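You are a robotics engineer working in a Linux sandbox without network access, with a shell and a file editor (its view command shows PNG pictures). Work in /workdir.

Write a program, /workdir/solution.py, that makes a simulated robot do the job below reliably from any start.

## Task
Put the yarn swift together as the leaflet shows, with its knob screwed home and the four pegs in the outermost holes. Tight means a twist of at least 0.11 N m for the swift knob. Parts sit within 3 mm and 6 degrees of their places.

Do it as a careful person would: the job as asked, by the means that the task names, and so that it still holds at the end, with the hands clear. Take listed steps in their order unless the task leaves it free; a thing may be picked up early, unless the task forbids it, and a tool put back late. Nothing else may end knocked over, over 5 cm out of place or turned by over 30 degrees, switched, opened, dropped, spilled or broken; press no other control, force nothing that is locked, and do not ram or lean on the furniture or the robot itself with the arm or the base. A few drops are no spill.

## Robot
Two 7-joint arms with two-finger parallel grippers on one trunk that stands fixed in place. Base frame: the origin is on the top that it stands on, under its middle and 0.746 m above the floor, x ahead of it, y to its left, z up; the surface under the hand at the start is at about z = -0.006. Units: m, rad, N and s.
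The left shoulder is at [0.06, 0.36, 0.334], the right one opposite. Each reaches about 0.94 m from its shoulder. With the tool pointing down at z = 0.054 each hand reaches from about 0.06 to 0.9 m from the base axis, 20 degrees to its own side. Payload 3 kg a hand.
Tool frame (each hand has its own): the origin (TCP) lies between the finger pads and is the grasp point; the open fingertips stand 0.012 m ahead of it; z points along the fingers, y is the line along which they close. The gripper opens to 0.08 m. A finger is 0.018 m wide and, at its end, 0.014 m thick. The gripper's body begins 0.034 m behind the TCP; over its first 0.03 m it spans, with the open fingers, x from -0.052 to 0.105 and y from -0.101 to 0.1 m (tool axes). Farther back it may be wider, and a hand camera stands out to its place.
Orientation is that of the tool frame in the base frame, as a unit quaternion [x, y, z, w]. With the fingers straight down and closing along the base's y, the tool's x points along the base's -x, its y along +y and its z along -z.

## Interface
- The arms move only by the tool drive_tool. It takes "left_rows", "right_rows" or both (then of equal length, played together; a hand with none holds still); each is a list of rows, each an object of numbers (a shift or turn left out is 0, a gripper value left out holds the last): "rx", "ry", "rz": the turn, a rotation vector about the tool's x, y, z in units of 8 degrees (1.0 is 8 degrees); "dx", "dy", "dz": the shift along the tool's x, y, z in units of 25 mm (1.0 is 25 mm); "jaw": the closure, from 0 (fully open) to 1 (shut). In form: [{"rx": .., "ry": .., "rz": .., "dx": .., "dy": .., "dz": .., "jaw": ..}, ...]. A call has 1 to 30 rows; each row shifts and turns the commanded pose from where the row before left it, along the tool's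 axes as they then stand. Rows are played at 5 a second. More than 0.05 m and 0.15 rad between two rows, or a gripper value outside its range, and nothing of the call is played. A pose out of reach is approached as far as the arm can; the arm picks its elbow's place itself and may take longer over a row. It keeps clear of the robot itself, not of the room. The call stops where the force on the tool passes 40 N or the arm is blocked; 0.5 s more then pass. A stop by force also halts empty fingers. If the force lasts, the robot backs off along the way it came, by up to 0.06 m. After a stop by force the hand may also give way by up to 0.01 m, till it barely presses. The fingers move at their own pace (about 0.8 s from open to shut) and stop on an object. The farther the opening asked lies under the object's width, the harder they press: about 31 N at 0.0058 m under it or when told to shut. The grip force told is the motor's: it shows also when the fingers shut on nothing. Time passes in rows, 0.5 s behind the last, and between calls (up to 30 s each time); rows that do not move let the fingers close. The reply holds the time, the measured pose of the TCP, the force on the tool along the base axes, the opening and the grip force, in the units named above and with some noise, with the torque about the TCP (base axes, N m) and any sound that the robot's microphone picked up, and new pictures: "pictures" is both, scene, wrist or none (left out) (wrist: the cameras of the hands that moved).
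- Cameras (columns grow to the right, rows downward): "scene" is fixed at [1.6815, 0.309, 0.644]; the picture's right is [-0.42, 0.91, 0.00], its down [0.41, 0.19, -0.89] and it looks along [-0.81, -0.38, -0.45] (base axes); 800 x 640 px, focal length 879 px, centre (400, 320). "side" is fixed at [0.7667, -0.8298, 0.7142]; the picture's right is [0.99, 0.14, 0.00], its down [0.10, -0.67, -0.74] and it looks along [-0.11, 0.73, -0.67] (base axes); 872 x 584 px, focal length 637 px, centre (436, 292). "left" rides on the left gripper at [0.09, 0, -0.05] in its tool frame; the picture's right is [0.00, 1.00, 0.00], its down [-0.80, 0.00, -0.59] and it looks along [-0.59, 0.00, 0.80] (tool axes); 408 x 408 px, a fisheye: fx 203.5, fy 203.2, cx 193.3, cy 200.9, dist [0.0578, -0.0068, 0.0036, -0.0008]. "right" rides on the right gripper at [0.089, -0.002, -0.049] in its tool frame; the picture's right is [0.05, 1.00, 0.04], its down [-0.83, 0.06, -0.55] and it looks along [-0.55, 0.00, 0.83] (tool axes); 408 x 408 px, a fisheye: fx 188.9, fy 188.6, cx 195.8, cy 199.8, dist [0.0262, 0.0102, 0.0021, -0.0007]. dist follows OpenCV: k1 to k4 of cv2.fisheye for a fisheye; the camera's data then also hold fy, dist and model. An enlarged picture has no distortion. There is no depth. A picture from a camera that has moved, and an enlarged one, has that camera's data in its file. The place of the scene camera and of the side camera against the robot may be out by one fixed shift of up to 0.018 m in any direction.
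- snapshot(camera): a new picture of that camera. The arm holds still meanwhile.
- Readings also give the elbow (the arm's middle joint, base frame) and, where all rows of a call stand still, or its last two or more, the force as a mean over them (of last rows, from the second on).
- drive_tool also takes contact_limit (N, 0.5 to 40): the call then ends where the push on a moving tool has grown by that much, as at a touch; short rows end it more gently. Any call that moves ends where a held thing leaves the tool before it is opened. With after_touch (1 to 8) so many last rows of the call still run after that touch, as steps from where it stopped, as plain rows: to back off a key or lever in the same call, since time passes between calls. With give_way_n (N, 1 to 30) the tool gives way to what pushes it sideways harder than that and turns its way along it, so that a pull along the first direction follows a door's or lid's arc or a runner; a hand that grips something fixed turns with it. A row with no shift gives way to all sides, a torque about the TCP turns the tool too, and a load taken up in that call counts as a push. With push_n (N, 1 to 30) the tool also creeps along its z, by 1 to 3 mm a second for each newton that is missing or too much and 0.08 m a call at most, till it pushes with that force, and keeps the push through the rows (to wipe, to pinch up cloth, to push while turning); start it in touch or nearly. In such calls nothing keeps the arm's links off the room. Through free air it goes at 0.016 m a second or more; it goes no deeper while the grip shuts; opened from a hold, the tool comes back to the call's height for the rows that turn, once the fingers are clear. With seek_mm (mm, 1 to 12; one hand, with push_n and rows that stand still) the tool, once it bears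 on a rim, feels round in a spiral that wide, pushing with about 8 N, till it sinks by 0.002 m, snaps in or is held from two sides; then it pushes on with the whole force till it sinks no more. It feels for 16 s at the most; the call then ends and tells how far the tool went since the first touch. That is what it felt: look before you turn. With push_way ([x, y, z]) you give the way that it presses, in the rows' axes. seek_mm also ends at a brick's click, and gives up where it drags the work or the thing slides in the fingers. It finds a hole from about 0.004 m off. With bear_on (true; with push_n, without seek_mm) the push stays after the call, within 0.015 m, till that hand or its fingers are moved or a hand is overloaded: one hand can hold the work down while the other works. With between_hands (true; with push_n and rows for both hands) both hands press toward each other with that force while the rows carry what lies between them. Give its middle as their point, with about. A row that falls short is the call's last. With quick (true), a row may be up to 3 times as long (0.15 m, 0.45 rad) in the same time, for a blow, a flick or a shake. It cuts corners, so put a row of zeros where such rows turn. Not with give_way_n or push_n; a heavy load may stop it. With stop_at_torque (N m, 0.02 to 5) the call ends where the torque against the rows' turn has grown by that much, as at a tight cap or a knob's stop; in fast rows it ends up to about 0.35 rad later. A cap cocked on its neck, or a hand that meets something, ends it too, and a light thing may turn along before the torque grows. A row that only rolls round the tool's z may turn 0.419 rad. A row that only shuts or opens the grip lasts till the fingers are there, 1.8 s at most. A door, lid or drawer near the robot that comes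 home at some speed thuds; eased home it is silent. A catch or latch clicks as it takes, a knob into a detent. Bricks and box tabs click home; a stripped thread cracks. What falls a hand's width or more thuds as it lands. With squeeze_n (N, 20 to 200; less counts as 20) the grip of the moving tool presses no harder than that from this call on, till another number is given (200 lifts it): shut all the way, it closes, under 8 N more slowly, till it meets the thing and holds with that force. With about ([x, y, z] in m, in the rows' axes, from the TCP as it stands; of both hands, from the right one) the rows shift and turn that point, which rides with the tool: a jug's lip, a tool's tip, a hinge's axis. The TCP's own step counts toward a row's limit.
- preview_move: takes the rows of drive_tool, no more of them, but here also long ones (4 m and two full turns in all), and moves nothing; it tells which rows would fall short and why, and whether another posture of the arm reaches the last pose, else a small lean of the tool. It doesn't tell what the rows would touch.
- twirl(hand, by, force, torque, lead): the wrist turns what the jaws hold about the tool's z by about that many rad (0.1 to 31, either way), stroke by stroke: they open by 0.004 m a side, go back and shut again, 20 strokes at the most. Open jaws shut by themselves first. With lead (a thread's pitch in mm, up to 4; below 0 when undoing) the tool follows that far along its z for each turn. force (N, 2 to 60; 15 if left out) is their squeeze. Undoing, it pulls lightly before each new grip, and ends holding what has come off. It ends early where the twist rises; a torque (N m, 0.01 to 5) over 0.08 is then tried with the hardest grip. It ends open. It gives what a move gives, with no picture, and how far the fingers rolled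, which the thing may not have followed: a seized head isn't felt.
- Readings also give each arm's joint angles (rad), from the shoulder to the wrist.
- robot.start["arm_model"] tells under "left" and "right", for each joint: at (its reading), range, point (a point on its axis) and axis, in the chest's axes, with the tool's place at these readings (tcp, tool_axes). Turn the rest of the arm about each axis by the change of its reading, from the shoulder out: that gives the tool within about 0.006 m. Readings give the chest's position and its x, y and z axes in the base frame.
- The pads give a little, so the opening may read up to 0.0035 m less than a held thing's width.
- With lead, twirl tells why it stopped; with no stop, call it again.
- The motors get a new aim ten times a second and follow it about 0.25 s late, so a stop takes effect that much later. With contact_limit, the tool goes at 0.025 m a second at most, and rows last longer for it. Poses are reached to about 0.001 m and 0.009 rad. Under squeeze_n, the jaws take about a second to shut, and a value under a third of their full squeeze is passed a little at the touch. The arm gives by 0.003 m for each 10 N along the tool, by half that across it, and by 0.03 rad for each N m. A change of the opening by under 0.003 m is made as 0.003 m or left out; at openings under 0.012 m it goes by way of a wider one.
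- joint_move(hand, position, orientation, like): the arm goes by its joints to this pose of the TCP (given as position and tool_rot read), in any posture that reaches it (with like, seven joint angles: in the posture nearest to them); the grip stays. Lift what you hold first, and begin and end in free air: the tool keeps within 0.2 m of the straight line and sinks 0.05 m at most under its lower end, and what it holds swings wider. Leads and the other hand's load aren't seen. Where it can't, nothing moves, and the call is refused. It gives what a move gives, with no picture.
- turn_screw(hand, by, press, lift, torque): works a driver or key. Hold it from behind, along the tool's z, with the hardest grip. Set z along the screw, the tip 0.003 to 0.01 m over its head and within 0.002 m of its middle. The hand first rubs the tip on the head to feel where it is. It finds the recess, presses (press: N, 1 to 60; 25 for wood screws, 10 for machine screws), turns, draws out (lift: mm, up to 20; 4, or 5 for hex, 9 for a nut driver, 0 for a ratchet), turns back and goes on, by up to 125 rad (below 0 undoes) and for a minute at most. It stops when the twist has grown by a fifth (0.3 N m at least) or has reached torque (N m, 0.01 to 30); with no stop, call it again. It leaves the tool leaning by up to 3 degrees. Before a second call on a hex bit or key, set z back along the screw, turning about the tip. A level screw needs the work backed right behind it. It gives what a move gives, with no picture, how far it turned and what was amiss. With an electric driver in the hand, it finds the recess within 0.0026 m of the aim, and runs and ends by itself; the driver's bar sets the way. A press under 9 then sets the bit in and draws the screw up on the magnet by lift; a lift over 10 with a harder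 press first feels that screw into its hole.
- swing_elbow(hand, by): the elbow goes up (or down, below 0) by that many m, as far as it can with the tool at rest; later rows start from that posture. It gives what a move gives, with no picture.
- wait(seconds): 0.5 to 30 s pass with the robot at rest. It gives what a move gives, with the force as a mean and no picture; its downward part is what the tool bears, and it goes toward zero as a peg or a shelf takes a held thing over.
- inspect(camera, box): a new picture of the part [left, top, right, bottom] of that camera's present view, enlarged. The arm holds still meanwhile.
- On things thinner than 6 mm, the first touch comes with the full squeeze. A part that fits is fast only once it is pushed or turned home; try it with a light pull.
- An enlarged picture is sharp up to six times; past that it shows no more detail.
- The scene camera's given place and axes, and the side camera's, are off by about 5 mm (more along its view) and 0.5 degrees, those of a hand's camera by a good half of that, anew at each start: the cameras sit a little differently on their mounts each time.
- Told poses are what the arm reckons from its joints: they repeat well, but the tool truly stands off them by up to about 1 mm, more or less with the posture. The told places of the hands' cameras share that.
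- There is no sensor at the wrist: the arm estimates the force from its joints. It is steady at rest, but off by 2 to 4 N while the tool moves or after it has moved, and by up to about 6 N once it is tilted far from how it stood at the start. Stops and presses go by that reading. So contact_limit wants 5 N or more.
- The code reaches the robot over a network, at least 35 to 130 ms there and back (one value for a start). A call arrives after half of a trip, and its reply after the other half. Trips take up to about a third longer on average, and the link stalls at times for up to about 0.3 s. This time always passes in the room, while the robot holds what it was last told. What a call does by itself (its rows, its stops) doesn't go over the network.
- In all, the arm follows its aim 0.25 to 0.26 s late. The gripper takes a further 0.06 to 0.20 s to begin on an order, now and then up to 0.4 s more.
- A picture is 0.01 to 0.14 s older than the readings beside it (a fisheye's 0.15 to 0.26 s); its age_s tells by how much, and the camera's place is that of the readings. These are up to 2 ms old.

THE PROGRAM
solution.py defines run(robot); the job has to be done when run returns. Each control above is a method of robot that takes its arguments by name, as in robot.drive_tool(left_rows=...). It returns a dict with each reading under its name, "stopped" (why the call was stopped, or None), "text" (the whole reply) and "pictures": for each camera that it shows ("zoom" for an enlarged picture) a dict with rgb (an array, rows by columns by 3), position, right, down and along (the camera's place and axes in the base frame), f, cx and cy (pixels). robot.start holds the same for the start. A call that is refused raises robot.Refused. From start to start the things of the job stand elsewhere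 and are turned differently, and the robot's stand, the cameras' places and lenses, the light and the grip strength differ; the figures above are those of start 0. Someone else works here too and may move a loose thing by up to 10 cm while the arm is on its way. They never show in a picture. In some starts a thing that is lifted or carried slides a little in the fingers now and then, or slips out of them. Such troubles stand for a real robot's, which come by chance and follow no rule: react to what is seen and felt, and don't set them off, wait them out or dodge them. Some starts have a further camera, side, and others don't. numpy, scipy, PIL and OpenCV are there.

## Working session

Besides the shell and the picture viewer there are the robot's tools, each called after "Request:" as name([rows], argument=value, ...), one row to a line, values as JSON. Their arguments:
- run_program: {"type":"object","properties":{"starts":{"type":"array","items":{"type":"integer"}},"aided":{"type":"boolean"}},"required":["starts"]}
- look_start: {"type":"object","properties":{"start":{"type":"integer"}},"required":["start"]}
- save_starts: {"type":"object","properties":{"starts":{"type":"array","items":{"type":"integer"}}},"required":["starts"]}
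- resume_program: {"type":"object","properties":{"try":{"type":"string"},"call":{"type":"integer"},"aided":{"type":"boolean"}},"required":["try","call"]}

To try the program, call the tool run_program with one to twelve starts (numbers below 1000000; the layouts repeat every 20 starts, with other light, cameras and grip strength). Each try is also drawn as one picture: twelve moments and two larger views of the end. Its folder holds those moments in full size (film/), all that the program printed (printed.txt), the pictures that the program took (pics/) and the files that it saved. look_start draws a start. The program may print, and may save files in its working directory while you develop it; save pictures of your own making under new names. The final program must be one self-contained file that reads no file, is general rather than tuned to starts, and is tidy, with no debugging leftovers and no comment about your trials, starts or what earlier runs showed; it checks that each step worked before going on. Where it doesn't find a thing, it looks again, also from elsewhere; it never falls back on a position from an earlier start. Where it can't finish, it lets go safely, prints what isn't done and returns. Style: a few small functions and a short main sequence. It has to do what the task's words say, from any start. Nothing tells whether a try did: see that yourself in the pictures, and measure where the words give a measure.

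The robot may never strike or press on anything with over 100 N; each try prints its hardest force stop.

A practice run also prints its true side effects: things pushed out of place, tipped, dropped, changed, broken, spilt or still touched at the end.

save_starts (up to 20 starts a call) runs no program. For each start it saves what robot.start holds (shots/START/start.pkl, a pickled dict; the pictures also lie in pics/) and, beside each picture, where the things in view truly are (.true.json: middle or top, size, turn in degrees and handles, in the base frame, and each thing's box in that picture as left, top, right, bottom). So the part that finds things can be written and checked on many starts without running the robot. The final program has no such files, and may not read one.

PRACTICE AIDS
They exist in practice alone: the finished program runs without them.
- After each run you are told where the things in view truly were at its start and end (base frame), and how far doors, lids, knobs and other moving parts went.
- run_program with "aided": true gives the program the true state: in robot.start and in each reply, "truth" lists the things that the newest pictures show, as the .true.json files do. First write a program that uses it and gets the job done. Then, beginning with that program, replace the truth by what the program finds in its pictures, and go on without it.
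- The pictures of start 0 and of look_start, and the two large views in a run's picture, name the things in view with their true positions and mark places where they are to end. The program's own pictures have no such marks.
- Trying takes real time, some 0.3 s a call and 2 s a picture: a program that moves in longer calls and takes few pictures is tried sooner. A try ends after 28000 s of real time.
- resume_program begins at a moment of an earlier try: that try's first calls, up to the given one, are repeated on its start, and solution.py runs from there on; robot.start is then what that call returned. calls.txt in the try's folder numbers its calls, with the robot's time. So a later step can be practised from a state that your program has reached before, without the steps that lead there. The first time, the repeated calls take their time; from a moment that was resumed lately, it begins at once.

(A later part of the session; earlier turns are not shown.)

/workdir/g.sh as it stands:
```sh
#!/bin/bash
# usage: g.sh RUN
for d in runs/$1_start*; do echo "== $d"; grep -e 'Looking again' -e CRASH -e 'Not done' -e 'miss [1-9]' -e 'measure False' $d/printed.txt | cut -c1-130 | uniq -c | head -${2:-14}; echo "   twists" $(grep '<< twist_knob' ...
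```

Request:
run_program(starts=[604,605,607,609,611,613,618,619,601,603,614,617])

```text
start 604: the program ran to its end; ended at 1172 s after 727 calls; force stops 0; side effects: none; picture: runs/044_start604/film.png
truly, at the start (base frame, m): cross foot middle [0.489, -0.16, 0.011], turned -105.0 degrees; turned spacer middle [0.737, -0.284, 0.015], turned -97.0 degrees; swift arm middle [0.479, -0.361, 0.008], turned -164.0 degrees; swift arm middle [0.843, 0.042, 0.008], turned -109.0 degrees; nylon ring middle [0.704, -0.35, -0.004], turned 124.0 degrees; skein peg middle [0.661, 0.14, 0.049], turned 146.0 degrees; skein peg middle [0.662, 0.188, 0.047], turned -46.0 degrees; skein peg middle [0.705, 0.214, 0.049], turned -74.0 degrees; skein peg middle [0.727, 0.251, 0.049], turned 60.0 degrees; swift knob middle [0.699, 0.104, 0.011], turned 173.0 degrees; teal t-shirt middle [0.37, 0.531, 0.02], its own corners (two of the hem, then the upper outer ends) [[0.415, 0.483, -0.006], [0.434, 0.573, -0.006], [0.422, 0.612, -0.007], [0.366, 0.438, -0.007]], the middle of its top edge [0.294, 0.6, -0.006], 20% lying open; spindle foot middle [0.63, -0.064, 0.048], turned 60.0 degrees; green project board middle [0.659, -0.081, 0.004], turned 60.0 degrees
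truly, at the end (base frame, m): cross foot middle [0.628, -0.064, 0.011], turned 148.0 degrees; turned spacer middle [0.628, -0.064, 0.042], turned -83.0 degrees; swift arm middle [0.628, -0.064, 0.07], turned -122.0 degrees; swift arm middle [0.628, -0.065, 0.07], turned -32.0 degrees; nylon ring middle [0.628, -0.065, 0.082], turned -74.0 degrees; skein peg middle [0.551, -0.186, 0.11], turned 100.0 degrees; skein peg middle [0.749, -0.142, 0.11], turned -3.0 degrees; skein peg middle [0.506, 0.013, 0.11], turned 148.0 degrees; skein peg middle [0.705, 0.058, 0.11], turned 41.0 degrees; swift knob middle [0.628, -0.064, 0.098], turned 131.0 degrees; teal t-shirt middle [0.37, 0.531, 0.02], its own corners (two of the hem, then the upper outer ends) [[0.415, 0.483, -0.006], [0.434, 0.573, -0.006], [0.422, 0.612, -0.007], [0.366, 0.438, -0.007]], the middle of its top edge [0.294, 0.6, -0.006], 20% lying open
Looking again, as the knob does not get tight.
The swift is assembled, with its knob tight and four pegs in the outer holes.

start 605: the program ran to its end; ended at 1735 s after 1100 calls; force stops 0; side effects: none; picture: runs/044_start605/film.png
truly, at the start (base frame, m): cross foot middle [0.508, -0.013, 0.01], turned -171.0 degrees; turned spacer middle [0.584, -0.399, 0.019], turned -175.0 degrees; swift arm middle [0.572, -0.318, 0.008], turned -129.0 degrees; swift arm middle [0.838, 0.015, 0.008], turned -129.0 degrees; nylon ring middle [0.431, -0.362, 0.003], turned 114.0 degrees; skein peg middle [0.689, 0.128, 0.05], turned 7.0 degrees; skein peg middle [0.699, 0.182, 0.048], turned 3.0 degrees; skein peg middle [0.744, 0.198, 0.05], turned -152.0 degrees; skein peg middle [0.75, 0.244, 0.048], turned 26.0 degrees; swift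 knob middle [0.812, 0.067, 0.01], turned 118.0 degrees; spindle foot middle [0.628, -0.078, 0.049], turned 52.0 degrees; green project board middle [0.656, -0.1, 0.004], turned 52.0 degrees; yarn swift leaflet middle [0.3, 0.061, 0.124], turned 52.0 degrees
truly, at the end (base frame, m): cross foot middle [0.628, -0.079, 0.011], turned -38.0 degrees; turned spacer middle [0.628, -0.08, 0.043], turned 3.0 degrees; swift arm middle [0.628, -0.08, 0.072], turned -128.0 degrees; swift arm middle [0.628, -0.08, 0.071], turned 142.0 degrees; nylon ring middle [0.628, -0.08, 0.084], turned -156.0 degrees; skein peg middle [0.689, 0.128, 0.05], turned 7.0 degrees; skein peg middle [0.699, 0.182, 0.048], turned 3.0 degrees; skein peg middle [0.744, 0.198, 0.05], turned -152.0 degrees; skein peg middle [0.75, 0.244, 0.048], turned 26.0 degrees; swift knob middle [0.861, 0.102, 0.01], turned 116.0 degrees; teal t-shirt middle [0.451, 0.546, 0.019], its own corners (two of the hem, then the upper outer ends) [[0.489, 0.493, -0.007], [0.521, 0.579, -0.007], [0.514, 0.619, -0.008], [0.435, 0.454, -0.008]], the middle of its top edge [0.386, 0.624, -0.007], 20% lying open
Looking again, as the knob is not where it was.
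Looking again, as no hand can bring the knob to its place.
Looking again, as no hand can bring the knob to its place.
Looking again, as no hand can bring the knob to its place.
Looking again, as no hand can bring the knob to its place.
Looking again, as no hand can bring the knob to its place.
Looking again, as no hand can bring the knob to its place.
Looking again, as no hand can bring the knob to its place.
Looking again, as no hand can bring the knob to its place.
Looking again, as no hand can bring the knob to its place.
Looking again, as no hand can bring the knob to its place.
Looking again, as no hand can bring the knob to its place.
Looking again, as no hand can bring the knob to its place.
Looking again, as no hand can bring the knob to its place.
Looking again, as no hand can bring the knob to its place.
Looking again, as no hand can bring the knob to its place.
Looking again, as no hand can bring the knob to its place.
Looking again, as no hand can bring the knob to its place.
Looking again, as no hand can bring the knob to its place.
Looking again, as no hand can bring the knob to its place.
Not done: knob, tightening, peg, peg, peg, peg

start 607: the program ran to its end; ended at 960 s after 585 calls; force stops 0; side effects: none; picture: runs/044_start607/film.png
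truly, at the start (base frame, m): cross foot middle [0.395, -0.12, 0.012], turned 63.0 degrees; turned spacer middle [0.719, -0.246, 0.023], turned 123.0 degrees; swift arm middle [0.578, -0.323, 0.012], turned -129.0 degrees; swift arm middle [0.835, 0.004, 0.012], turned -127.0 degrees; nylon ring middle [0.479, -0.355, 0.007], turned -153.0 degrees; skein peg middle [0.67, 0.125, 0.054], turned 53.0 degrees; skein peg middle [0.697, 0.161, 0.054], turned 53.0 degrees; skein peg middle [0.724, 0.197, 0.054], turned -157.0 degrees; skein peg middle [0.736, 0.255, 0.052], turned 103.0 degrees; swift knob middle [0.696, 0.036, 0.015], turned 138.0 degrees; yarn swift leaflet middle [0.301, 0.062, 0.128], turned 56.0 degrees; spindle foot middle [0.615, -0.084, 0.054], turned 53.0 degrees; green project board middle [0.643, -0.104, 0.008], turned 53.0 degrees
truly, at the end (base frame, m): cross foot middle [0.616, -0.083, 0.015], turned 141.0 degrees; turned spacer middle [0.616, -0.083, 0.047], turned 120.0 degrees; swift arm middle [0.616, -0.083, 0.076], turned -130.0 degrees; swift arm middle [0.616, -0.083, 0.076], turned -40.0 degrees; nylon ring middle [0.616, -0.083, 0.089], turned -85.0 degrees; skein peg middle [0.731, -0.18, 0.119], turned 51.0 degrees; skein peg middle [0.712, 0.032, 0.119], turned 48.0 degrees; skein peg middle [0.501, 0.013, 0.119], turned 173.0 degrees; skein peg middle [0.521, -0.198, 0.118], turned 71.0 degrees; swift knob middle [0.616, -0.083, 0.106], turned -90.0 degrees; teal t-shirt middle [0.422, 0.535, 0.023], its own corners (two of the hem, then the upper outer ends) [[0.461, 0.483, -0.003], [0.49, 0.57, -0.003], [0.482, 0.61, -0.004], [0.408, 0.443, -0.004]], the middle of its top edge [0.354, 0.612, -0.003], 20% lying open
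The swift is assembled, with its knob tight and four pegs in the outer holes.

start 609: the program ran to its end; ended at 1182 s after 765 calls; force stops 0; side effects: none; picture: runs/044_start609/film.png
truly, at the start (base frame, m): cross foot middle [0.329, -0.194, 0.008], turned -152.0 degrees; turned spacer middle [0.42, -0.341, 0.019], turned -160.0 degrees; swift arm middle [0.639, -0.323, 0.008], turned -125.0 degrees; swift arm middle [0.841, -0.007, 0.008], turned -135.0 degrees; nylon ring middle [0.447, -0.38, 0.004], turned 4.0 degrees; skein peg middle [0.68, 0.091, 0.048], turned -137.0 degrees; skein peg middle [0.708, 0.122, 0.048], turned -107.0 degrees; skein peg middle [0.736, 0.154, 0.048], turned -26.0 degrees; skein peg middle [0.746, 0.204, 0.046], turned -84.0 degrees; swift knob middle [0.731, -0.044, 0.011], turned -12.0 degrees; spindle foot middle [0.612, -0.101, 0.047], turned 49.0 degrees; green project board middle [0.637, -0.122, 0.004], turned 49.0 degrees; yarn swift leaflet middle [0.334, 0.103, 0.125], turned 48.0 degrees
truly, at the end (base frame, m): cross foot middle [0.614, -0.1, 0.011], turned -42.0 degrees; turned spacer middle [0.614, -0.101, 0.041], turned 178.0 degrees; swift arm middle [0.614, -0.101, 0.069], turned -135.0 degrees; swift arm middle [0.614, -0.101, 0.069], turned -45.0 degrees; nylon ring middle [0.614, -0.101, 0.081], turned 17.0 degrees; skein peg middle [0.714, -0.2, 0.109], turned -129.0 degrees; skein peg middle [0.514, -0.001, 0.108], turned -81.0 degrees; skein peg middle [0.714, 0.0, 0.108], turned -45.0 degrees; skein peg middle [0.515, -0.2, 0.108], turned -103.0 degrees; swift knob middle [0.614, -0.1, 0.097], turned 53.0 degrees; teal t-shirt middle [0.468, 0.533, 0.02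], its own corners (two of the hem, then the upper outer ends) [[0.503, 0.478, -0.006], [0.539, 0.563, -0.006], [0.535, 0.603, -0.007], [0.447, 0.443, -0.007]], the middle of its top edge [0.407, 0.615, -0.006], 20% lying open
Looking again, as the spacer slipped out of the fingers.
Looking again, as the spacer did not stay where it was put.
The swift is assembled, with its knob tight and four pegs in the outer holes.

start 611: the program ran to its end; ended at 1009 s after 621 calls; force stops 0; side effects: none; picture: runs/044_start611/film.png
truly, at the start (base frame, m): cross foot middle [0.449, -0.107, 0.014], turned 5.0 degrees; turned spacer middle [0.77, -0.263, 0.016], turned -143.0 degrees; swift arm middle [0.622, -0.336, 0.013], turned -114.0 degrees; swift arm middle [0.852, 0.024, 0.013], turned -129.0 degrees; nylon ring middle [0.524, -0.266, 0.009], turned -44.0 degrees; skein peg middle [0.669, 0.104, 0.052], turned 57.0 degrees; skein peg middle [0.676, 0.159, 0.05], turned 130.0 degrees; skein peg middle [0.715, 0.174, 0.052], turned 71.0 degrees; skein peg middle [0.722, 0.226, 0.05], turned -139.0 degrees; swift knob middle [0.758, -0.171, 0.016], turned -133.0 degrees; spindle foot middle [0.63, -0.092, 0.052], turned 57.0 degrees; green project board middle [0.658, -0.11, 0.01], turned 57.0 degrees; yarn swift leaflet middle [0.285, 0.013, 0.13], turned 57.0 degrees
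truly, at the end (base frame, m): cross foot middle [0.631, -0.093, 0.016], turned -37.0 degrees; turned spacer middle [0.632, -0.094, 0.046], turned -132.0 degrees; swift arm middle [0.632, -0.093, 0.073], turned -128.0 degrees; swift arm middle [0.631, -0.093, 0.073], turned -38.0 degrees; nylon ring middle [0.631, -0.094, 0.085], turned -137.0 degrees; skein peg middle [0.546, -0.203, 0.112], turned -8.0 degrees; skein peg middle [0.741, -0.179, 0.112], turned -146.0 degrees; skein peg middle [0.522, -0.007, 0.112], turned 68.0 degrees; skein peg middle [0.718, 0.017, 0.112], turned -146.0 degrees; swift knob middle [0.632, -0.093, 0.1], turned -5.0 degrees; teal t-shirt middle [0.395, 0.514, 0.025], its own corners (two of the hem, then the upper outer ends) [[0.438, 0.465, -0.001], [0.462, 0.553, -0.001], [0.451, 0.593, -0.001], [0.387, 0.421, -0.001]], the middle of its top edge [0.323, 0.586, -0.001], 20% lying open
The swift is assembled, with its knob tight and four pegs in the outer holes.

start 613: the program ran to its end; ended at 1108 s after 650 calls; force stops 0; side effects: none; picture: runs/044_start613/film.png
truly, at the start (base frame, m): cross foot middle [0.468, -0.009, 0.01], turned 59.0 degrees; turned spacer middle [0.527, -0.214, 0.021], turned -128.0 degrees; swift arm middle [0.612, -0.271, 0.01], turned -134.0 degrees; swift arm middle [0.831, 0.084, 0.01], turned -124.0 degrees; nylon ring middle [0.637, -0.296, 0.006], turned 32.0 degrees; skein peg middle [0.636, 0.182, 0.048], turned -121.0 degrees; skein peg middle [0.678, 0.2, 0.05], turned 30.0 degrees; skein peg middle [0.701, 0.235, 0.05], turned 56.0 degrees; skein peg middle [0.725, 0.271, 0.05], turned -117.0 degrees; swift knob middle [0.751, -0.129, 0.013], turned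 -110.0 degrees; yarn swift leaflet middle [0.345, 0.144, 0.127], turned 70.0 degrees; spindle foot middle [0.612, -0.037, 0.05], turned 56.0 degrees; green project board middle [0.64, -0.055, 0.007], turned 56.0 degrees
truly, at the end (base frame, m): cross foot middle [0.612, -0.037, 0.013], turned -36.0 degrees; turned spacer middle [0.613, -0.038, 0.044], turned -26.0 degrees; swift arm middle [0.613, -0.038, 0.071], turned -126.0 degrees; swift arm middle [0.613, -0.038, 0.071], turned -36.0 degrees; nylon ring middle [0.612, -0.038, 0.084], turned 13.0 degrees; skein peg middle [0.729, -0.121, 0.112], turned -35.0 degrees; skein peg middle [0.497, 0.046, 0.112], turned 56.0 degrees; skein peg middle [0.696, 0.078, 0.112], turned 38.0 degrees; skein peg middle [0.53, -0.153, 0.112], turned -87.0 degrees; swift knob middle [0.613, -0.037, 0.1], turned -157.0 degrees; teal t-shirt middle [0.384, 0.572, 0.022], its own corners (two of the hem, then the upper outer ends) [[0.426, 0.522, -0.004], [0.451, 0.611, -0.004], [0.44, 0.65, -0.005], [0.375, 0.479, -0.005]], the middle of its top edge [0.313, 0.645, -0.004], 20% lying open
The swift is assembled, with its knob tight and four pegs in the outer holes.

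start 618: the program ran to its end; ended at 1038 s after 667 calls; force stops 0; side effects: none; picture: runs/044_start618/film.png
truly, at the start (base frame, m): cross foot middle [0.439, -0.126, 0.014], turned 7.0 degrees; turned spacer middle [0.668, -0.276, 0.024], turned -145.0 degrees; swift arm middle [0.727, -0.359, 0.005], turned 40.0 degrees; swift arm middle [0.85, -0.097, 0.013], turned -124.0 degrees; nylon ring middle [0.439, -0.477, 0.008], turned 168.0 degrees; skein peg middle [0.693, 0.025, 0.053], turned 57.0 degrees; skein peg middle [0.723, 0.055, 0.053], turned 29.0 degrees; skein peg middle [0.753, 0.086, 0.053], turned -72.0 degrees; skein peg middle [0.783, 0.116, 0.053], turned 93.0 degrees; swift knob middle [0.74, -0.105, 0.015], turned -1.0 degrees; spindle foot middle [0.614, -0.164, 0.053], turned 45.0 degrees; green project board middle [0.637, -0.187, 0.009], turned 45.0 degrees; teal t-shirt middle [0.507, 0.478, 0.025], its own corners (two of the hem, then the upper outer ends) [[0.539, 0.42, -0.001], [0.58, 0.503, -0.001], [0.577, 0.543, -0.002], [0.48, 0.388, -0.002]], the middle of its top edge [0.451, 0.563, -0.001], 20% lying open; yarn swift leaflet middle [0.297, 0.009, 0.13], turned 45.0 degrees
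truly, at the end (base frame, m): cross foot middle [0.614, -0.164, 0.016], turned 135.0 degrees; turned spacer middle [0.614, -0.164, 0.046], turned -13.0 degrees; swift arm middle [0.614, -0.163, 0.074], turned 43.0 degrees; swift arm middle [0.614, -0.164, 0.074], turned -47.0 degrees; nylon ring middle [0.614, -0.164, 0.086], turned -158.0 degrees; skein peg middle [0.509, -0.26, 0.114], turned 68.0 degrees; skein peg middle [0.711, -0.268, 0.114], turned 103.0 degrees; skein peg middle [0.517, -0.059, 0.114], turned 152.0 degrees; skein peg middle [0.719, -0.066, 0.114], turned 75.0 degrees; swift knob middle [0.614, -0.164, 0.102], turned -169.0 degrees; teal t-shirt middle [0.507, 0.478, 0.025], its own corners (two of the hem, then the upper outer ends) [[0.539, 0.42, -0.001], [0.58, 0.503, -0.001], [0.577, 0.543, -0.002], [0.48, 0.388, -0.002]], the middle of its top edge [0.451, 0.563, -0.001], 20% lying open
Looking again, as the ring is not where it was.
The swift is assembled, with its knob tight and four pegs in the outer holes.

start 619: the program ran to its end; ended at 1110 s after 706 calls; force stops 0; side effects: none; picture: runs/044_start619/film.png
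truly, at the start (base frame, m): cross foot middle [0.406, -0.18, 0.016], turned 11.0 degrees; turned spacer middle [0.716, -0.324, 0.025], turned -13.0 degrees; swift arm middle [0.323, -0.458, 0.015], turned -100.0 degrees; swift arm middle [0.798, -0.141, 0.015], turned -126.0 degrees; nylon ring middle [0.577, -0.488, 0.007], turned -58.0 degrees; skein peg middle [0.642, -0.029, 0.054], turned -43.0 degrees; skein peg middle [0.672, 0.001, 0.054], turned 155.0 degrees; skein peg middle [0.677, 0.043, 0.052], turned -33.0 degrees; skein peg middle [0.73, 0.062, 0.054], turned -38.0 degrees; swift knob middle [0.69, -0.116, 0.017], turned -30.0 degrees; spindle foot middle [0.566, -0.217, 0.054], turned 46.0 degrees; green project board middle [0.59, -0.239, 0.011], turned 46.0 degrees; yarn swift leaflet middle [0.247, -0.048, 0.132], turned 46.0 degrees
truly, at the end (base frame, m): cross foot middle [0.563, -0.221, 0.018], turned 127.0 degrees; turned spacer middle [0.563, -0.22, 0.048], turned -127.0 degrees; swift arm middle [0.562, -0.221, 0.075], turned 35.0 degrees; swift arm middle [0.562, -0.221, 0.075], turned 125.0 degrees; nylon ring middle [0.562, -0.221, 0.087], turned 37.0 degrees; skein peg middle [0.643, -0.336, 0.115], turned -40.0 degrees; skein peg middle [0.482, -0.105, 0.115], turned 161.0 degrees; skein peg middle [0.678, -0.141, 0.115], turned -44.0 degrees; skein peg middle [0.447, -0.301, 0.115], turned -16.0 degrees; swift knob middle [0.563, -0.221, 0.103], turned 51.0 degrees; teal t-shirt middle [0.45, 0.423, 0.027], its own corners (two of the hem, then the upper outer ends) [[0.483, 0.366, 0.001], [0.523, 0.449, 0.001], [0.52, 0.49, 0.0], [0.425, 0.333, 0.0]], the middle of its top edge [0.393, 0.507, 0.001], 20% lying open
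Looking again, as the upper arm slipped out of the fingers.
The swift is assembled, with its knob tight and four pegs in the outer holes.

start 601: the program ran to its end; ended at 1081 s after 667 calls; force stops 0; side effects: none; picture: runs/044_start601/film.png
truly, at the start (base frame, m): cross foot middle [0.527, -0.37, 0.004], turned 77.0 degrees; turned spacer middle [0.754, -0.308, 0.02], turned -99.0 degrees; swift arm middle [0.824, -0.385, 0.009], turned -103.0 degrees; swift arm middle [0.907, 0.101, 0.009], turned -91.0 degrees; nylon ring middle [0.706, -0.355, 0.004], turned 56.0 degrees; skein peg middle [0.671, 0.112, 0.049], turned 88.0 degrees; skein peg middle [0.705, 0.156, 0.051], turned -54.0 degrees; skein peg middle [0.714, 0.199, 0.051], turned 78.0 degrees; skein peg middle [0.7, 0.248, 0.049], turned -28.0 degrees; swift knob middle [0.808, -0.023, 0.012], turned 155.0 degrees; yarn swift leaflet middle [0.392, -0.115, 0.125], turned 88.0 degrees; spindle foot middle [0.733, -0.096, 0.05], turned 78.0 degrees; green project board middle [0.767, -0.103, 0.005], turned 78.0 degrees
truly, at the end (base frame, m): cross foot middle [0.733, -0.099, 0.012], turned -13.0 degrees; turned spacer middle [0.733, -0.099, 0.044], turned -56.0 degrees; swift arm middle [0.733, -0.099, 0.072], turned -104.0 degrees; swift arm middle [0.732, -0.099, 0.072], turned -14.0 degrees; nylon ring middle [0.733, -0.099, 0.085], turned -8.0 degrees; skein peg middle [0.697, -0.242, 0.114], turned 114.0 degrees; skein peg middle [0.875, -0.135, 0.114], turned -101.0 degrees; skein peg middle [0.589, -0.063, 0.114], turned 63.0 degrees; skein peg middle [0.769, 0.045, 0.114], turned -45.0 degrees; swift knob middle [0.733, -0.099, 0.102], turned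 109.0 degrees; teal t-shirt middle [0.297, 0.384, 0.02], its own corners (two of the hem, then the upper outer ends) [[0.355, 0.353, -0.006], [0.344, 0.445, -0.006], [0.32, 0.477, -0.006], [0.323, 0.295, -0.006]], the middle of its top edge [0.203, 0.425, -0.006], 20% lying open
Looking again, as the upper arm had to be drawn nearer.
Looking again, as the upper arm had to be drawn nearer.
The swift is assembled, with its knob tight and four pegs in the outer holes.

start 603: the program ran to its end; ended at 1056 s after 657 calls; force stops 0; side effects: none; picture: runs/044_start603/film.png
truly, at the start (base frame, m): cross foot middle [0.356, -0.204, 0.011], turned 45.0 degrees; turned spacer middle [0.584, -0.348, 0.019], turned 52.0 degrees; swift arm middle [0.505, -0.389, 0.008], turned -112.0 degrees; swift arm middle [0.726, -0.023, 0.008], turned -115.0 degrees; nylon ring middle [0.384, -0.461, 0.003], turned 42.0 degrees; skein peg middle [0.548, 0.078, 0.049], turned 59.0 degrees; skein peg middle [0.57, 0.116, 0.049], turned 7.0 degrees; skein peg middle [0.593, 0.154, 0.049], turned 177.0 degrees; skein peg middle [0.615, 0.192, 0.049], turned -70.0 degrees; swift knob middle [0.61, -0.076, 0.01], turned 109.0 degrees; spindle foot middle [0.515, -0.131, 0.049], turned 59.0 degrees; green project board middle [0.545, -0.149, 0.004], turned 59.0 degrees; yarn swift leaflet middle [0.227, 0.046, 0.124], turned 64.0 degrees
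truly, at the end (base frame, m): cross foot middle [0.514, -0.132, 0.011], turned 149.0 degrees; turned spacer middle [0.514, -0.132, 0.042], turned -155.0 degrees; swift arm middle [0.514, -0.133, 0.071], turned 58.0 degrees; swift arm middle [0.514, -0.133, 0.071], turned -32.0 degrees; nylon ring middle [0.514, -0.132, 0.083], turned 72.0 degrees; skein peg middle [0.639, -0.212, 0.112], turned 45.0 degrees; skein peg middle [0.39, -0.054, 0.112], turned 22.0 degrees; skein peg middle [0.593, -0.008, 0.112], turned -170.0 degrees; skein peg middle [0.436, -0.257, 0.112], turned -71.0 degrees; swift knob middle [0.514, -0.132, 0.1], turned -171.0 degrees; teal t-shirt middle [0.257, 0.464, 0.019], its own corners (two of the hem, then the upper outer ends) [[0.302, 0.417, -0.007], [0.322, 0.506, -0.007], [0.31, 0.545, -0.008], [0.253, 0.371, -0.008]], the middle of its top edge [0.182, 0.533, -0.007], 20% lying open
Looking again, as the lower arm slipped out of the fingers.
The swift is assembled, with its knob tight and four pegs in the outer holes.

start 614: the program ran to its end; ended at 1192 s after 755 calls; force stops 0; side effects: none; picture: runs/044_start614/film.png
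truly, at the start (base frame, m): cross foot middle [0.394, -0.165, 0.008], turned 75.0 degrees; turned spacer middle [0.449, -0.296, 0.017], turned -131.0 degrees; swift arm middle [0.58, -0.269, 0.007], turned -119.0 degrees; swift arm middle [0.814, -0.008, 0.007], turned -128.0 degrees; nylon ring middle [0.441, -0.403, 0.003], turned -165.0 degrees; skein peg middle [0.675, 0.098, 0.046], turned 53.0 degrees; skein peg middle [0.699, 0.132, 0.046], turned 53.0 degrees; skein peg middle [0.724, 0.165, 0.046], turned 53.0 degrees; skein peg middle [0.749, 0.199, 0.046], turned 47.0 degrees; swift knob middle [0.716, 0.04, 0.01], turned 131.0 degrees; yarn swift leaflet middle [0.325, 0.053, 0.124], turned 51.0 degrees; spindle foot middle [0.623, -0.095, 0.046], turned 53.0 degrees; green project board middle [0.649, -0.114, 0.004], turned 53.0 degrees
truly, at the end (base frame, m): cross foot middle [0.623, -0.095, 0.01], turned -38.0 degrees; turned spacer middle [0.623, -0.095, 0.04], turned -119.0 degrees; swift arm middle [0.623, -0.095, 0.067], turned -130.0 degrees; swift arm middle [0.622, -0.095, 0.067], turned -40.0 degrees; nylon ring middle [0.623, -0.095, 0.079], turned -168.0 degrees; skein peg middle [0.712, 0.013, 0.106], turned 158.0 degrees; skein peg middle [0.729, -0.184, 0.106], turned 110.0 degrees; skein peg middle [0.515, -0.005, 0.106], turned 34.0 degrees; skein peg middle [0.533, -0.201, 0.106], turned 72.0 degrees; swift knob middle [0.623, -0.095, 0.094], turned -108.0 degrees; teal t-shirt middle [0.427, 0.526, 0.019], its own corners (two of the hem, then the upper outer ends) [[0.467, 0.474, -0.007], [0.496, 0.561, -0.007], [0.488, 0.6, -0.007], [0.414, 0.434, -0.007]], the middle of its top edge [0.36, 0.602, -0.007], 20% lying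 open
Looking again, as a move was stopped: stopped (right hand): the held thing left the tool; the commanded pose is now the measured one.
The swift is assembled, with its knob tight and four pegs in the outer holes.

start 617: the program ran to its end; ended at 1549 s after 1220 calls; force stops 0; side effects: star tee was pushed out of place; picture: runs/044_start617/film.png
truly, at the start (base frame, m): cross foot middle [0.306, -0.243, 0.015], turned -130.0 degrees; turned spacer middle [0.726, -0.306, 0.018], turned 16.0 degrees; swift arm middle [0.495, -0.368, 0.016], turned 91.0 degrees; swift arm middle [0.839, -0.042, 0.016], turned -137.0 degrees; nylon ring middle [0.405, -0.296, 0.011], turned -124.0 degrees; skein peg middle [0.689, 0.067, 0.055], turned 7.0 degrees; skein peg middle [0.718, 0.097, 0.055], turned 133.0 degrees; skein peg middle [0.747, 0.127, 0.055], turned -132.0 degrees; skein peg middle [0.776, 0.157, 0.055], turned -125.0 degrees; swift knob middle [0.778, -0.233, 0.015], turned 0.0 degrees; spindle foot middle [0.613, -0.119, 0.054], turned 46.0 degrees; green project board middle [0.637, -0.142, 0.012], turned 46.0 degrees; yarn swift leaflet middle [0.341, 0.089, 0.132], turned 40.0 degrees
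truly, at the end (base frame, m): cross foot middle [0.362, 0.536, 0.023], turned -123.0 degrees; turned spacer middle [0.359, 0.538, 0.052], turned 129.0 degrees; swift arm middle [0.356, 0.539, 0.079], turned 147.0 degrees; swift arm middle [0.356, 0.539, 0.079], turned -123.0 degrees; nylon ring middle [0.355, 0.54, 0.091], turned -11.0 degrees; skein peg middle [0.689, 0.067, 0.055], turned 7.0 degrees; skein peg middle [0.718, 0.097, 0.055], turned 133.0 degrees; skein peg middle [0.747, 0.127, 0.055], turned -132.0 degrees; skein peg middle [0.776, 0.157, 0.055], turned -125.0 degrees; swift knob middle [0.354, 0.541, 0.107], turned -86.0 degrees; spindle foot middle [0.359, 0.538, 0.059], turned 148.0 degrees; teal t-shirt middle [0.452, 0.496, 0.015], its own corners (two of the hem, then the upper outer ends) [[0.518, 0.445, 0.001], [0.528, 0.471, 0.023], [0.554, 0.561, 0.01], [0.457, 0.42, 0.001]], the middle of its top edge [0.448, 0.611, 0.003], 23% lying open
Looking again, as the fingers met something beside the upper arm.
Looking again, as the swift has turned with its knob.
Looking again, as the swift cannot be found.
Looking again, as the swift cannot be found.
Looking again, as the swift cannot be found.
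Looking again, as the swift cannot be found.
Looking again, as the swift cannot be found.
Looking again, as the swift cannot be found.
Looking again, as the swift cannot be found.
Looking again, as the swift cannot be found.
Looking again, as the swift cannot be found.
Looking again, as the swift cannot be found.
Looking again, as the swift cannot be found.
Looking again, as the swift cannot be found.
Looking again, as the swift cannot be found.
Looking again, as the swift cannot be found.
Looking again, as the swift cannot be found.
Looking again, as the swift cannot be found.
Looking again, as the swift cannot be found.
Looking again, as the swift cannot be found.
Not done: peg, peg, peg, peg
```

```bash
cd /workdir && wc -l src/*.py && cat build.py && cat h.sh && cat ed.py && cat tail_log.py tail_dev.py
```

```text
  232 src/10_geometry.py
  110 src/20_parts.py
  170 src/30_vision.py
  198 src/40_hand.py
  162 src/50_bench.py
  140 src/60_search.py
  197 src/65_look.py
  236 src/70_plan.py
  304 src/80_moves.py
  199 src/90_job.py
 1948 total
import glob,sys
def source(): return ''.join(open(f).read() for f in sorted(glob.glob('/workdir/src/*.py')))
if __name__=='__main__':
    s=source()
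    for t in sys.argv[1:]: s+='\n\n'+open(t).read()
    open('/workdir/solution.py','w').write(s)
    compile(s,'solution.py','exec'); print(len(s.splitlines()),'lines')
./g.sh $1 | cut -c1-150 | awk '/ledge/{printf " L%s/%s",$3,$5; next}{print ""; printf "%s",$0}'; echo; grep -c 'The swift is assembled' runs/$1_start*/printed.txt | cut -d: -f2 | tr '\n' ' '
def sub(f,a,b,n=1):
    s=open(f).read(); assert s.count(a)>=1,(f,a); assert n==0 or s.count(a)==1,('many',f,a); open(f,'w').write(s.replace(a,b))
def between(f,a,b,new):
    s=open(f).read(); i=s.index(a); j=s.index(b,i+1) if b else len(s); open(f,'w').write(s[:i]+new+s[j:])
import pickle as _pickle, time as _time
np.set_printoptions(suppress=True,linewidth=200)
LOG=[]; _NV=[0]
def _show(p): return f"{p.kind.name} {(p.pose[:3,3]/MM).round(1)} tilt {(p.pose[:2,2]/DEG).round(1)} yaw {heading(p.pose[:3,0])/DEG:.1f}"
def _delta(a,b): return f"d {((b[:3,3]-a[:3,3])/MM).round(2)} r {(rotvec_of(b@inv(a))/DEG).round(2)}"
_measure=measure; _best_fit=best_fit; _last=[None]
def best_fit(fits):
    _last[0]=_best_fit(fits); return _last[0]
def measure(bench,part,views,*a,**k):
    before=part.pose; ok=_measure(bench,part,views,*a,**k); f=_last[0]
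    print(f'  #{len(LOG)} measure {ok} {f.support:.2f}',_show(f.part),_delta(before,f.part.pose))
    LOG.append(dict(kind=part.kind.name,scale=part.scale,before=before,after=f.part.pose,support=f.support,args=a,views=[v.number for v in views],others=[(o.kind.name,o.pose,o.scale) for o in bench.others(part)]))
    return ok
_look=Hand.look; VIEWS=[]
def look(self,*a,**k):
    v=_look(self,*a,**k); v.number=len(VIEWS)
    VIEWS.append(({k:x for k,x in v.picture.items() if k!='rgb'},v.tool,v.mount,self.gap,self.side)); return v
Hand.look=look
_drive=Hand.drive
def drive(self,goal,*a,**k):
    ok=_drive(self,goal,*a,**k)
    print(f"  t{self.reply['time_s']} drive {self.side} {ok} {(goal[:3,3]/MM).round()} {_delta(goal,self.tool)} F {self.reading('wrist_force')} gap {self.gap/MM:.1f} {self.reply['stopped'] or ''} {self.reply.get('sound') or ''}")
    return ok
Hand.drive=drive
_jump=Hand.jump
def jump(self,goal,*a):
    _jump(self,goal,*a)
    print(f"  t{self.reply['time_s']} jump {self.side} {(goal[:3,3]/MM).round()} yaw {heading(-goal[:3,0])/DEG:.0f} lean {np.arccos(min(1,-goal[2,2]))/DEG:.0f} gap {self.gap/MM:.1f} dq {abs(self.arm.solve(goal)-self.reading('joint angles')).max():.2f}")
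Hand.jump=jump
_set_gap=Hand.set_gap
def set_gap(self,g,*a,**k):
    _set_gap(self,g,*a,**k); print(f"  t{self.reply['time_s']} gap {g/MM:.1f} -> {self.gap/MM:.1f} grip {self.reading('grasp_force')} F {self.reading('wrist_force')} {self.reply['stopped'] or ''}")
Hand.set_gap=set_gap
def dump():
    _pickle.dump((LOG,VIEWS),open('log.pkl','wb')); print('\n'*3000)
import traceback as _tb
def _wrap(name,fmt):
    f=globals()[name]
    def g(*a,**k):
        t=_time.process_time(); print('>>',name,*[x.kind.name if isinstance(x,Part) else x.name for x in a if isinstance(x,(Part,Kind))])
        r=f(*a,**k)
        if fmt: print('<<',name,fmt(r,*a),f'cpu {_time.process_time()-t:.1f}')
        return r
    globals()[name]=g
_pl=lambda r,*a: 'NO_PLAN' if r is NO_PLAN else f'{r.hand.side} {r.cost:.1f} {(r.grip[:3,3]/MM).round()} pitch {np.arccos(-r.grip[2,2].clip(-1,1))/DEG:.0f}'
for _n,_f in dict(approach=_pl,take_stock=None,find_workplace=lambda r,*a:_show(r)+f' {r.scale:.3f}',calibrate_on_foot=lambda r,b,h,f:f'{_last[0].support:.2f} {_delta(np.eye(4),_last[0].correction)} {_show(f)} {f.scale:.4f}',
    locate_board=lambda r,b,v:f'{_last[0].support:.2f} '+_show(b.board),spot_aside=lambda r,*a:r and (r.place[:3,3]/MM).round(),transfer=lambda r,b,p,s:f'{r} {_show(p)} off {(inv(pose_of(s))@p.pose)[:3,3].round(4)/MM}',
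    draw_nearer=None,press_home=lambda r,b,h,s:f'{_last[0].support:.2f} {_show(_last[0].part)} off {(inv(_last[0].part.pose@s.place)@h.load.pose)[:3,3].round(4)/MM}',find_on_swift=lambda r,*a:r and _show(r),twist_knob=lambda r,*a:round(r,2),screw_home=None,check_result=None,find_fallen=lambda r,*a:r and _show(r),
    search=lambda r,*a:' | '.join(f'{f.support:.2f} {_show(f.part)}' for f in r[:2]),find_leaflet=lambda r,*a:f'{r.support:.2f} {_show(r.part)}').items(): _wrap(_n,_f)
_twirl=Hand.twirl
def twirl(self,*a):
    r=_twirl(self,*a); print(f"  t{self.reply['time_s']} twirl {r} rolled {self.reply.get('fingers rolled')} strokes {self.reply.get('strokes')} {self.reply['stopped']}"); return r
Hand.twirl=twirl
def wiggle_past(h,s,l,m,_f=wiggle_past):
    print(f'  ledge {l/MM:.0f} miss {m}'); return _f(h,s,l,m)
def follow(self,poses,_f=Hand.follow,**k):
    r=_f(self,poses,**k)
    if k.get('contact_limit')==10: print(f"  t{self.reply['time_s']} press {r} {_delta(poses[-1],self.tool)} F {self.reading('wrist_force')} {self.reply['stopped'] or ''}")
    return r
Hand.follow=follow
def is_seen(bench,part,views,_f=is_seen):
    r=_f(bench,part,views); print('  seen',r,part.kind.name,round(fit(part,views,bench.others(part),1.5*MM,1.5*DEG).support,2)); return r
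def _truth(robot):
    for t in robot.snapshot(camera='scene').get('truth',[]): print('TRUTH',t['name'],t['centre'],t.get('yaw'),t.get('tilt'))
def back_off(bench,_f=back_off):
    _f(bench); _truth(bench.robot)
def rest(self,_f=Hand.rest):
    _f(self)
    if self.reply['time_s']>2400: raise RuntimeError('too long')
Hand.rest=rest
_run=run
def run(robot):
    try: _run(robot)
    except Exception: print('CRASH'); _tb.print_exc(file=__import__('sys').stdout)
    _truth(robot); print('CPU',_time.process_time()); dump()
```

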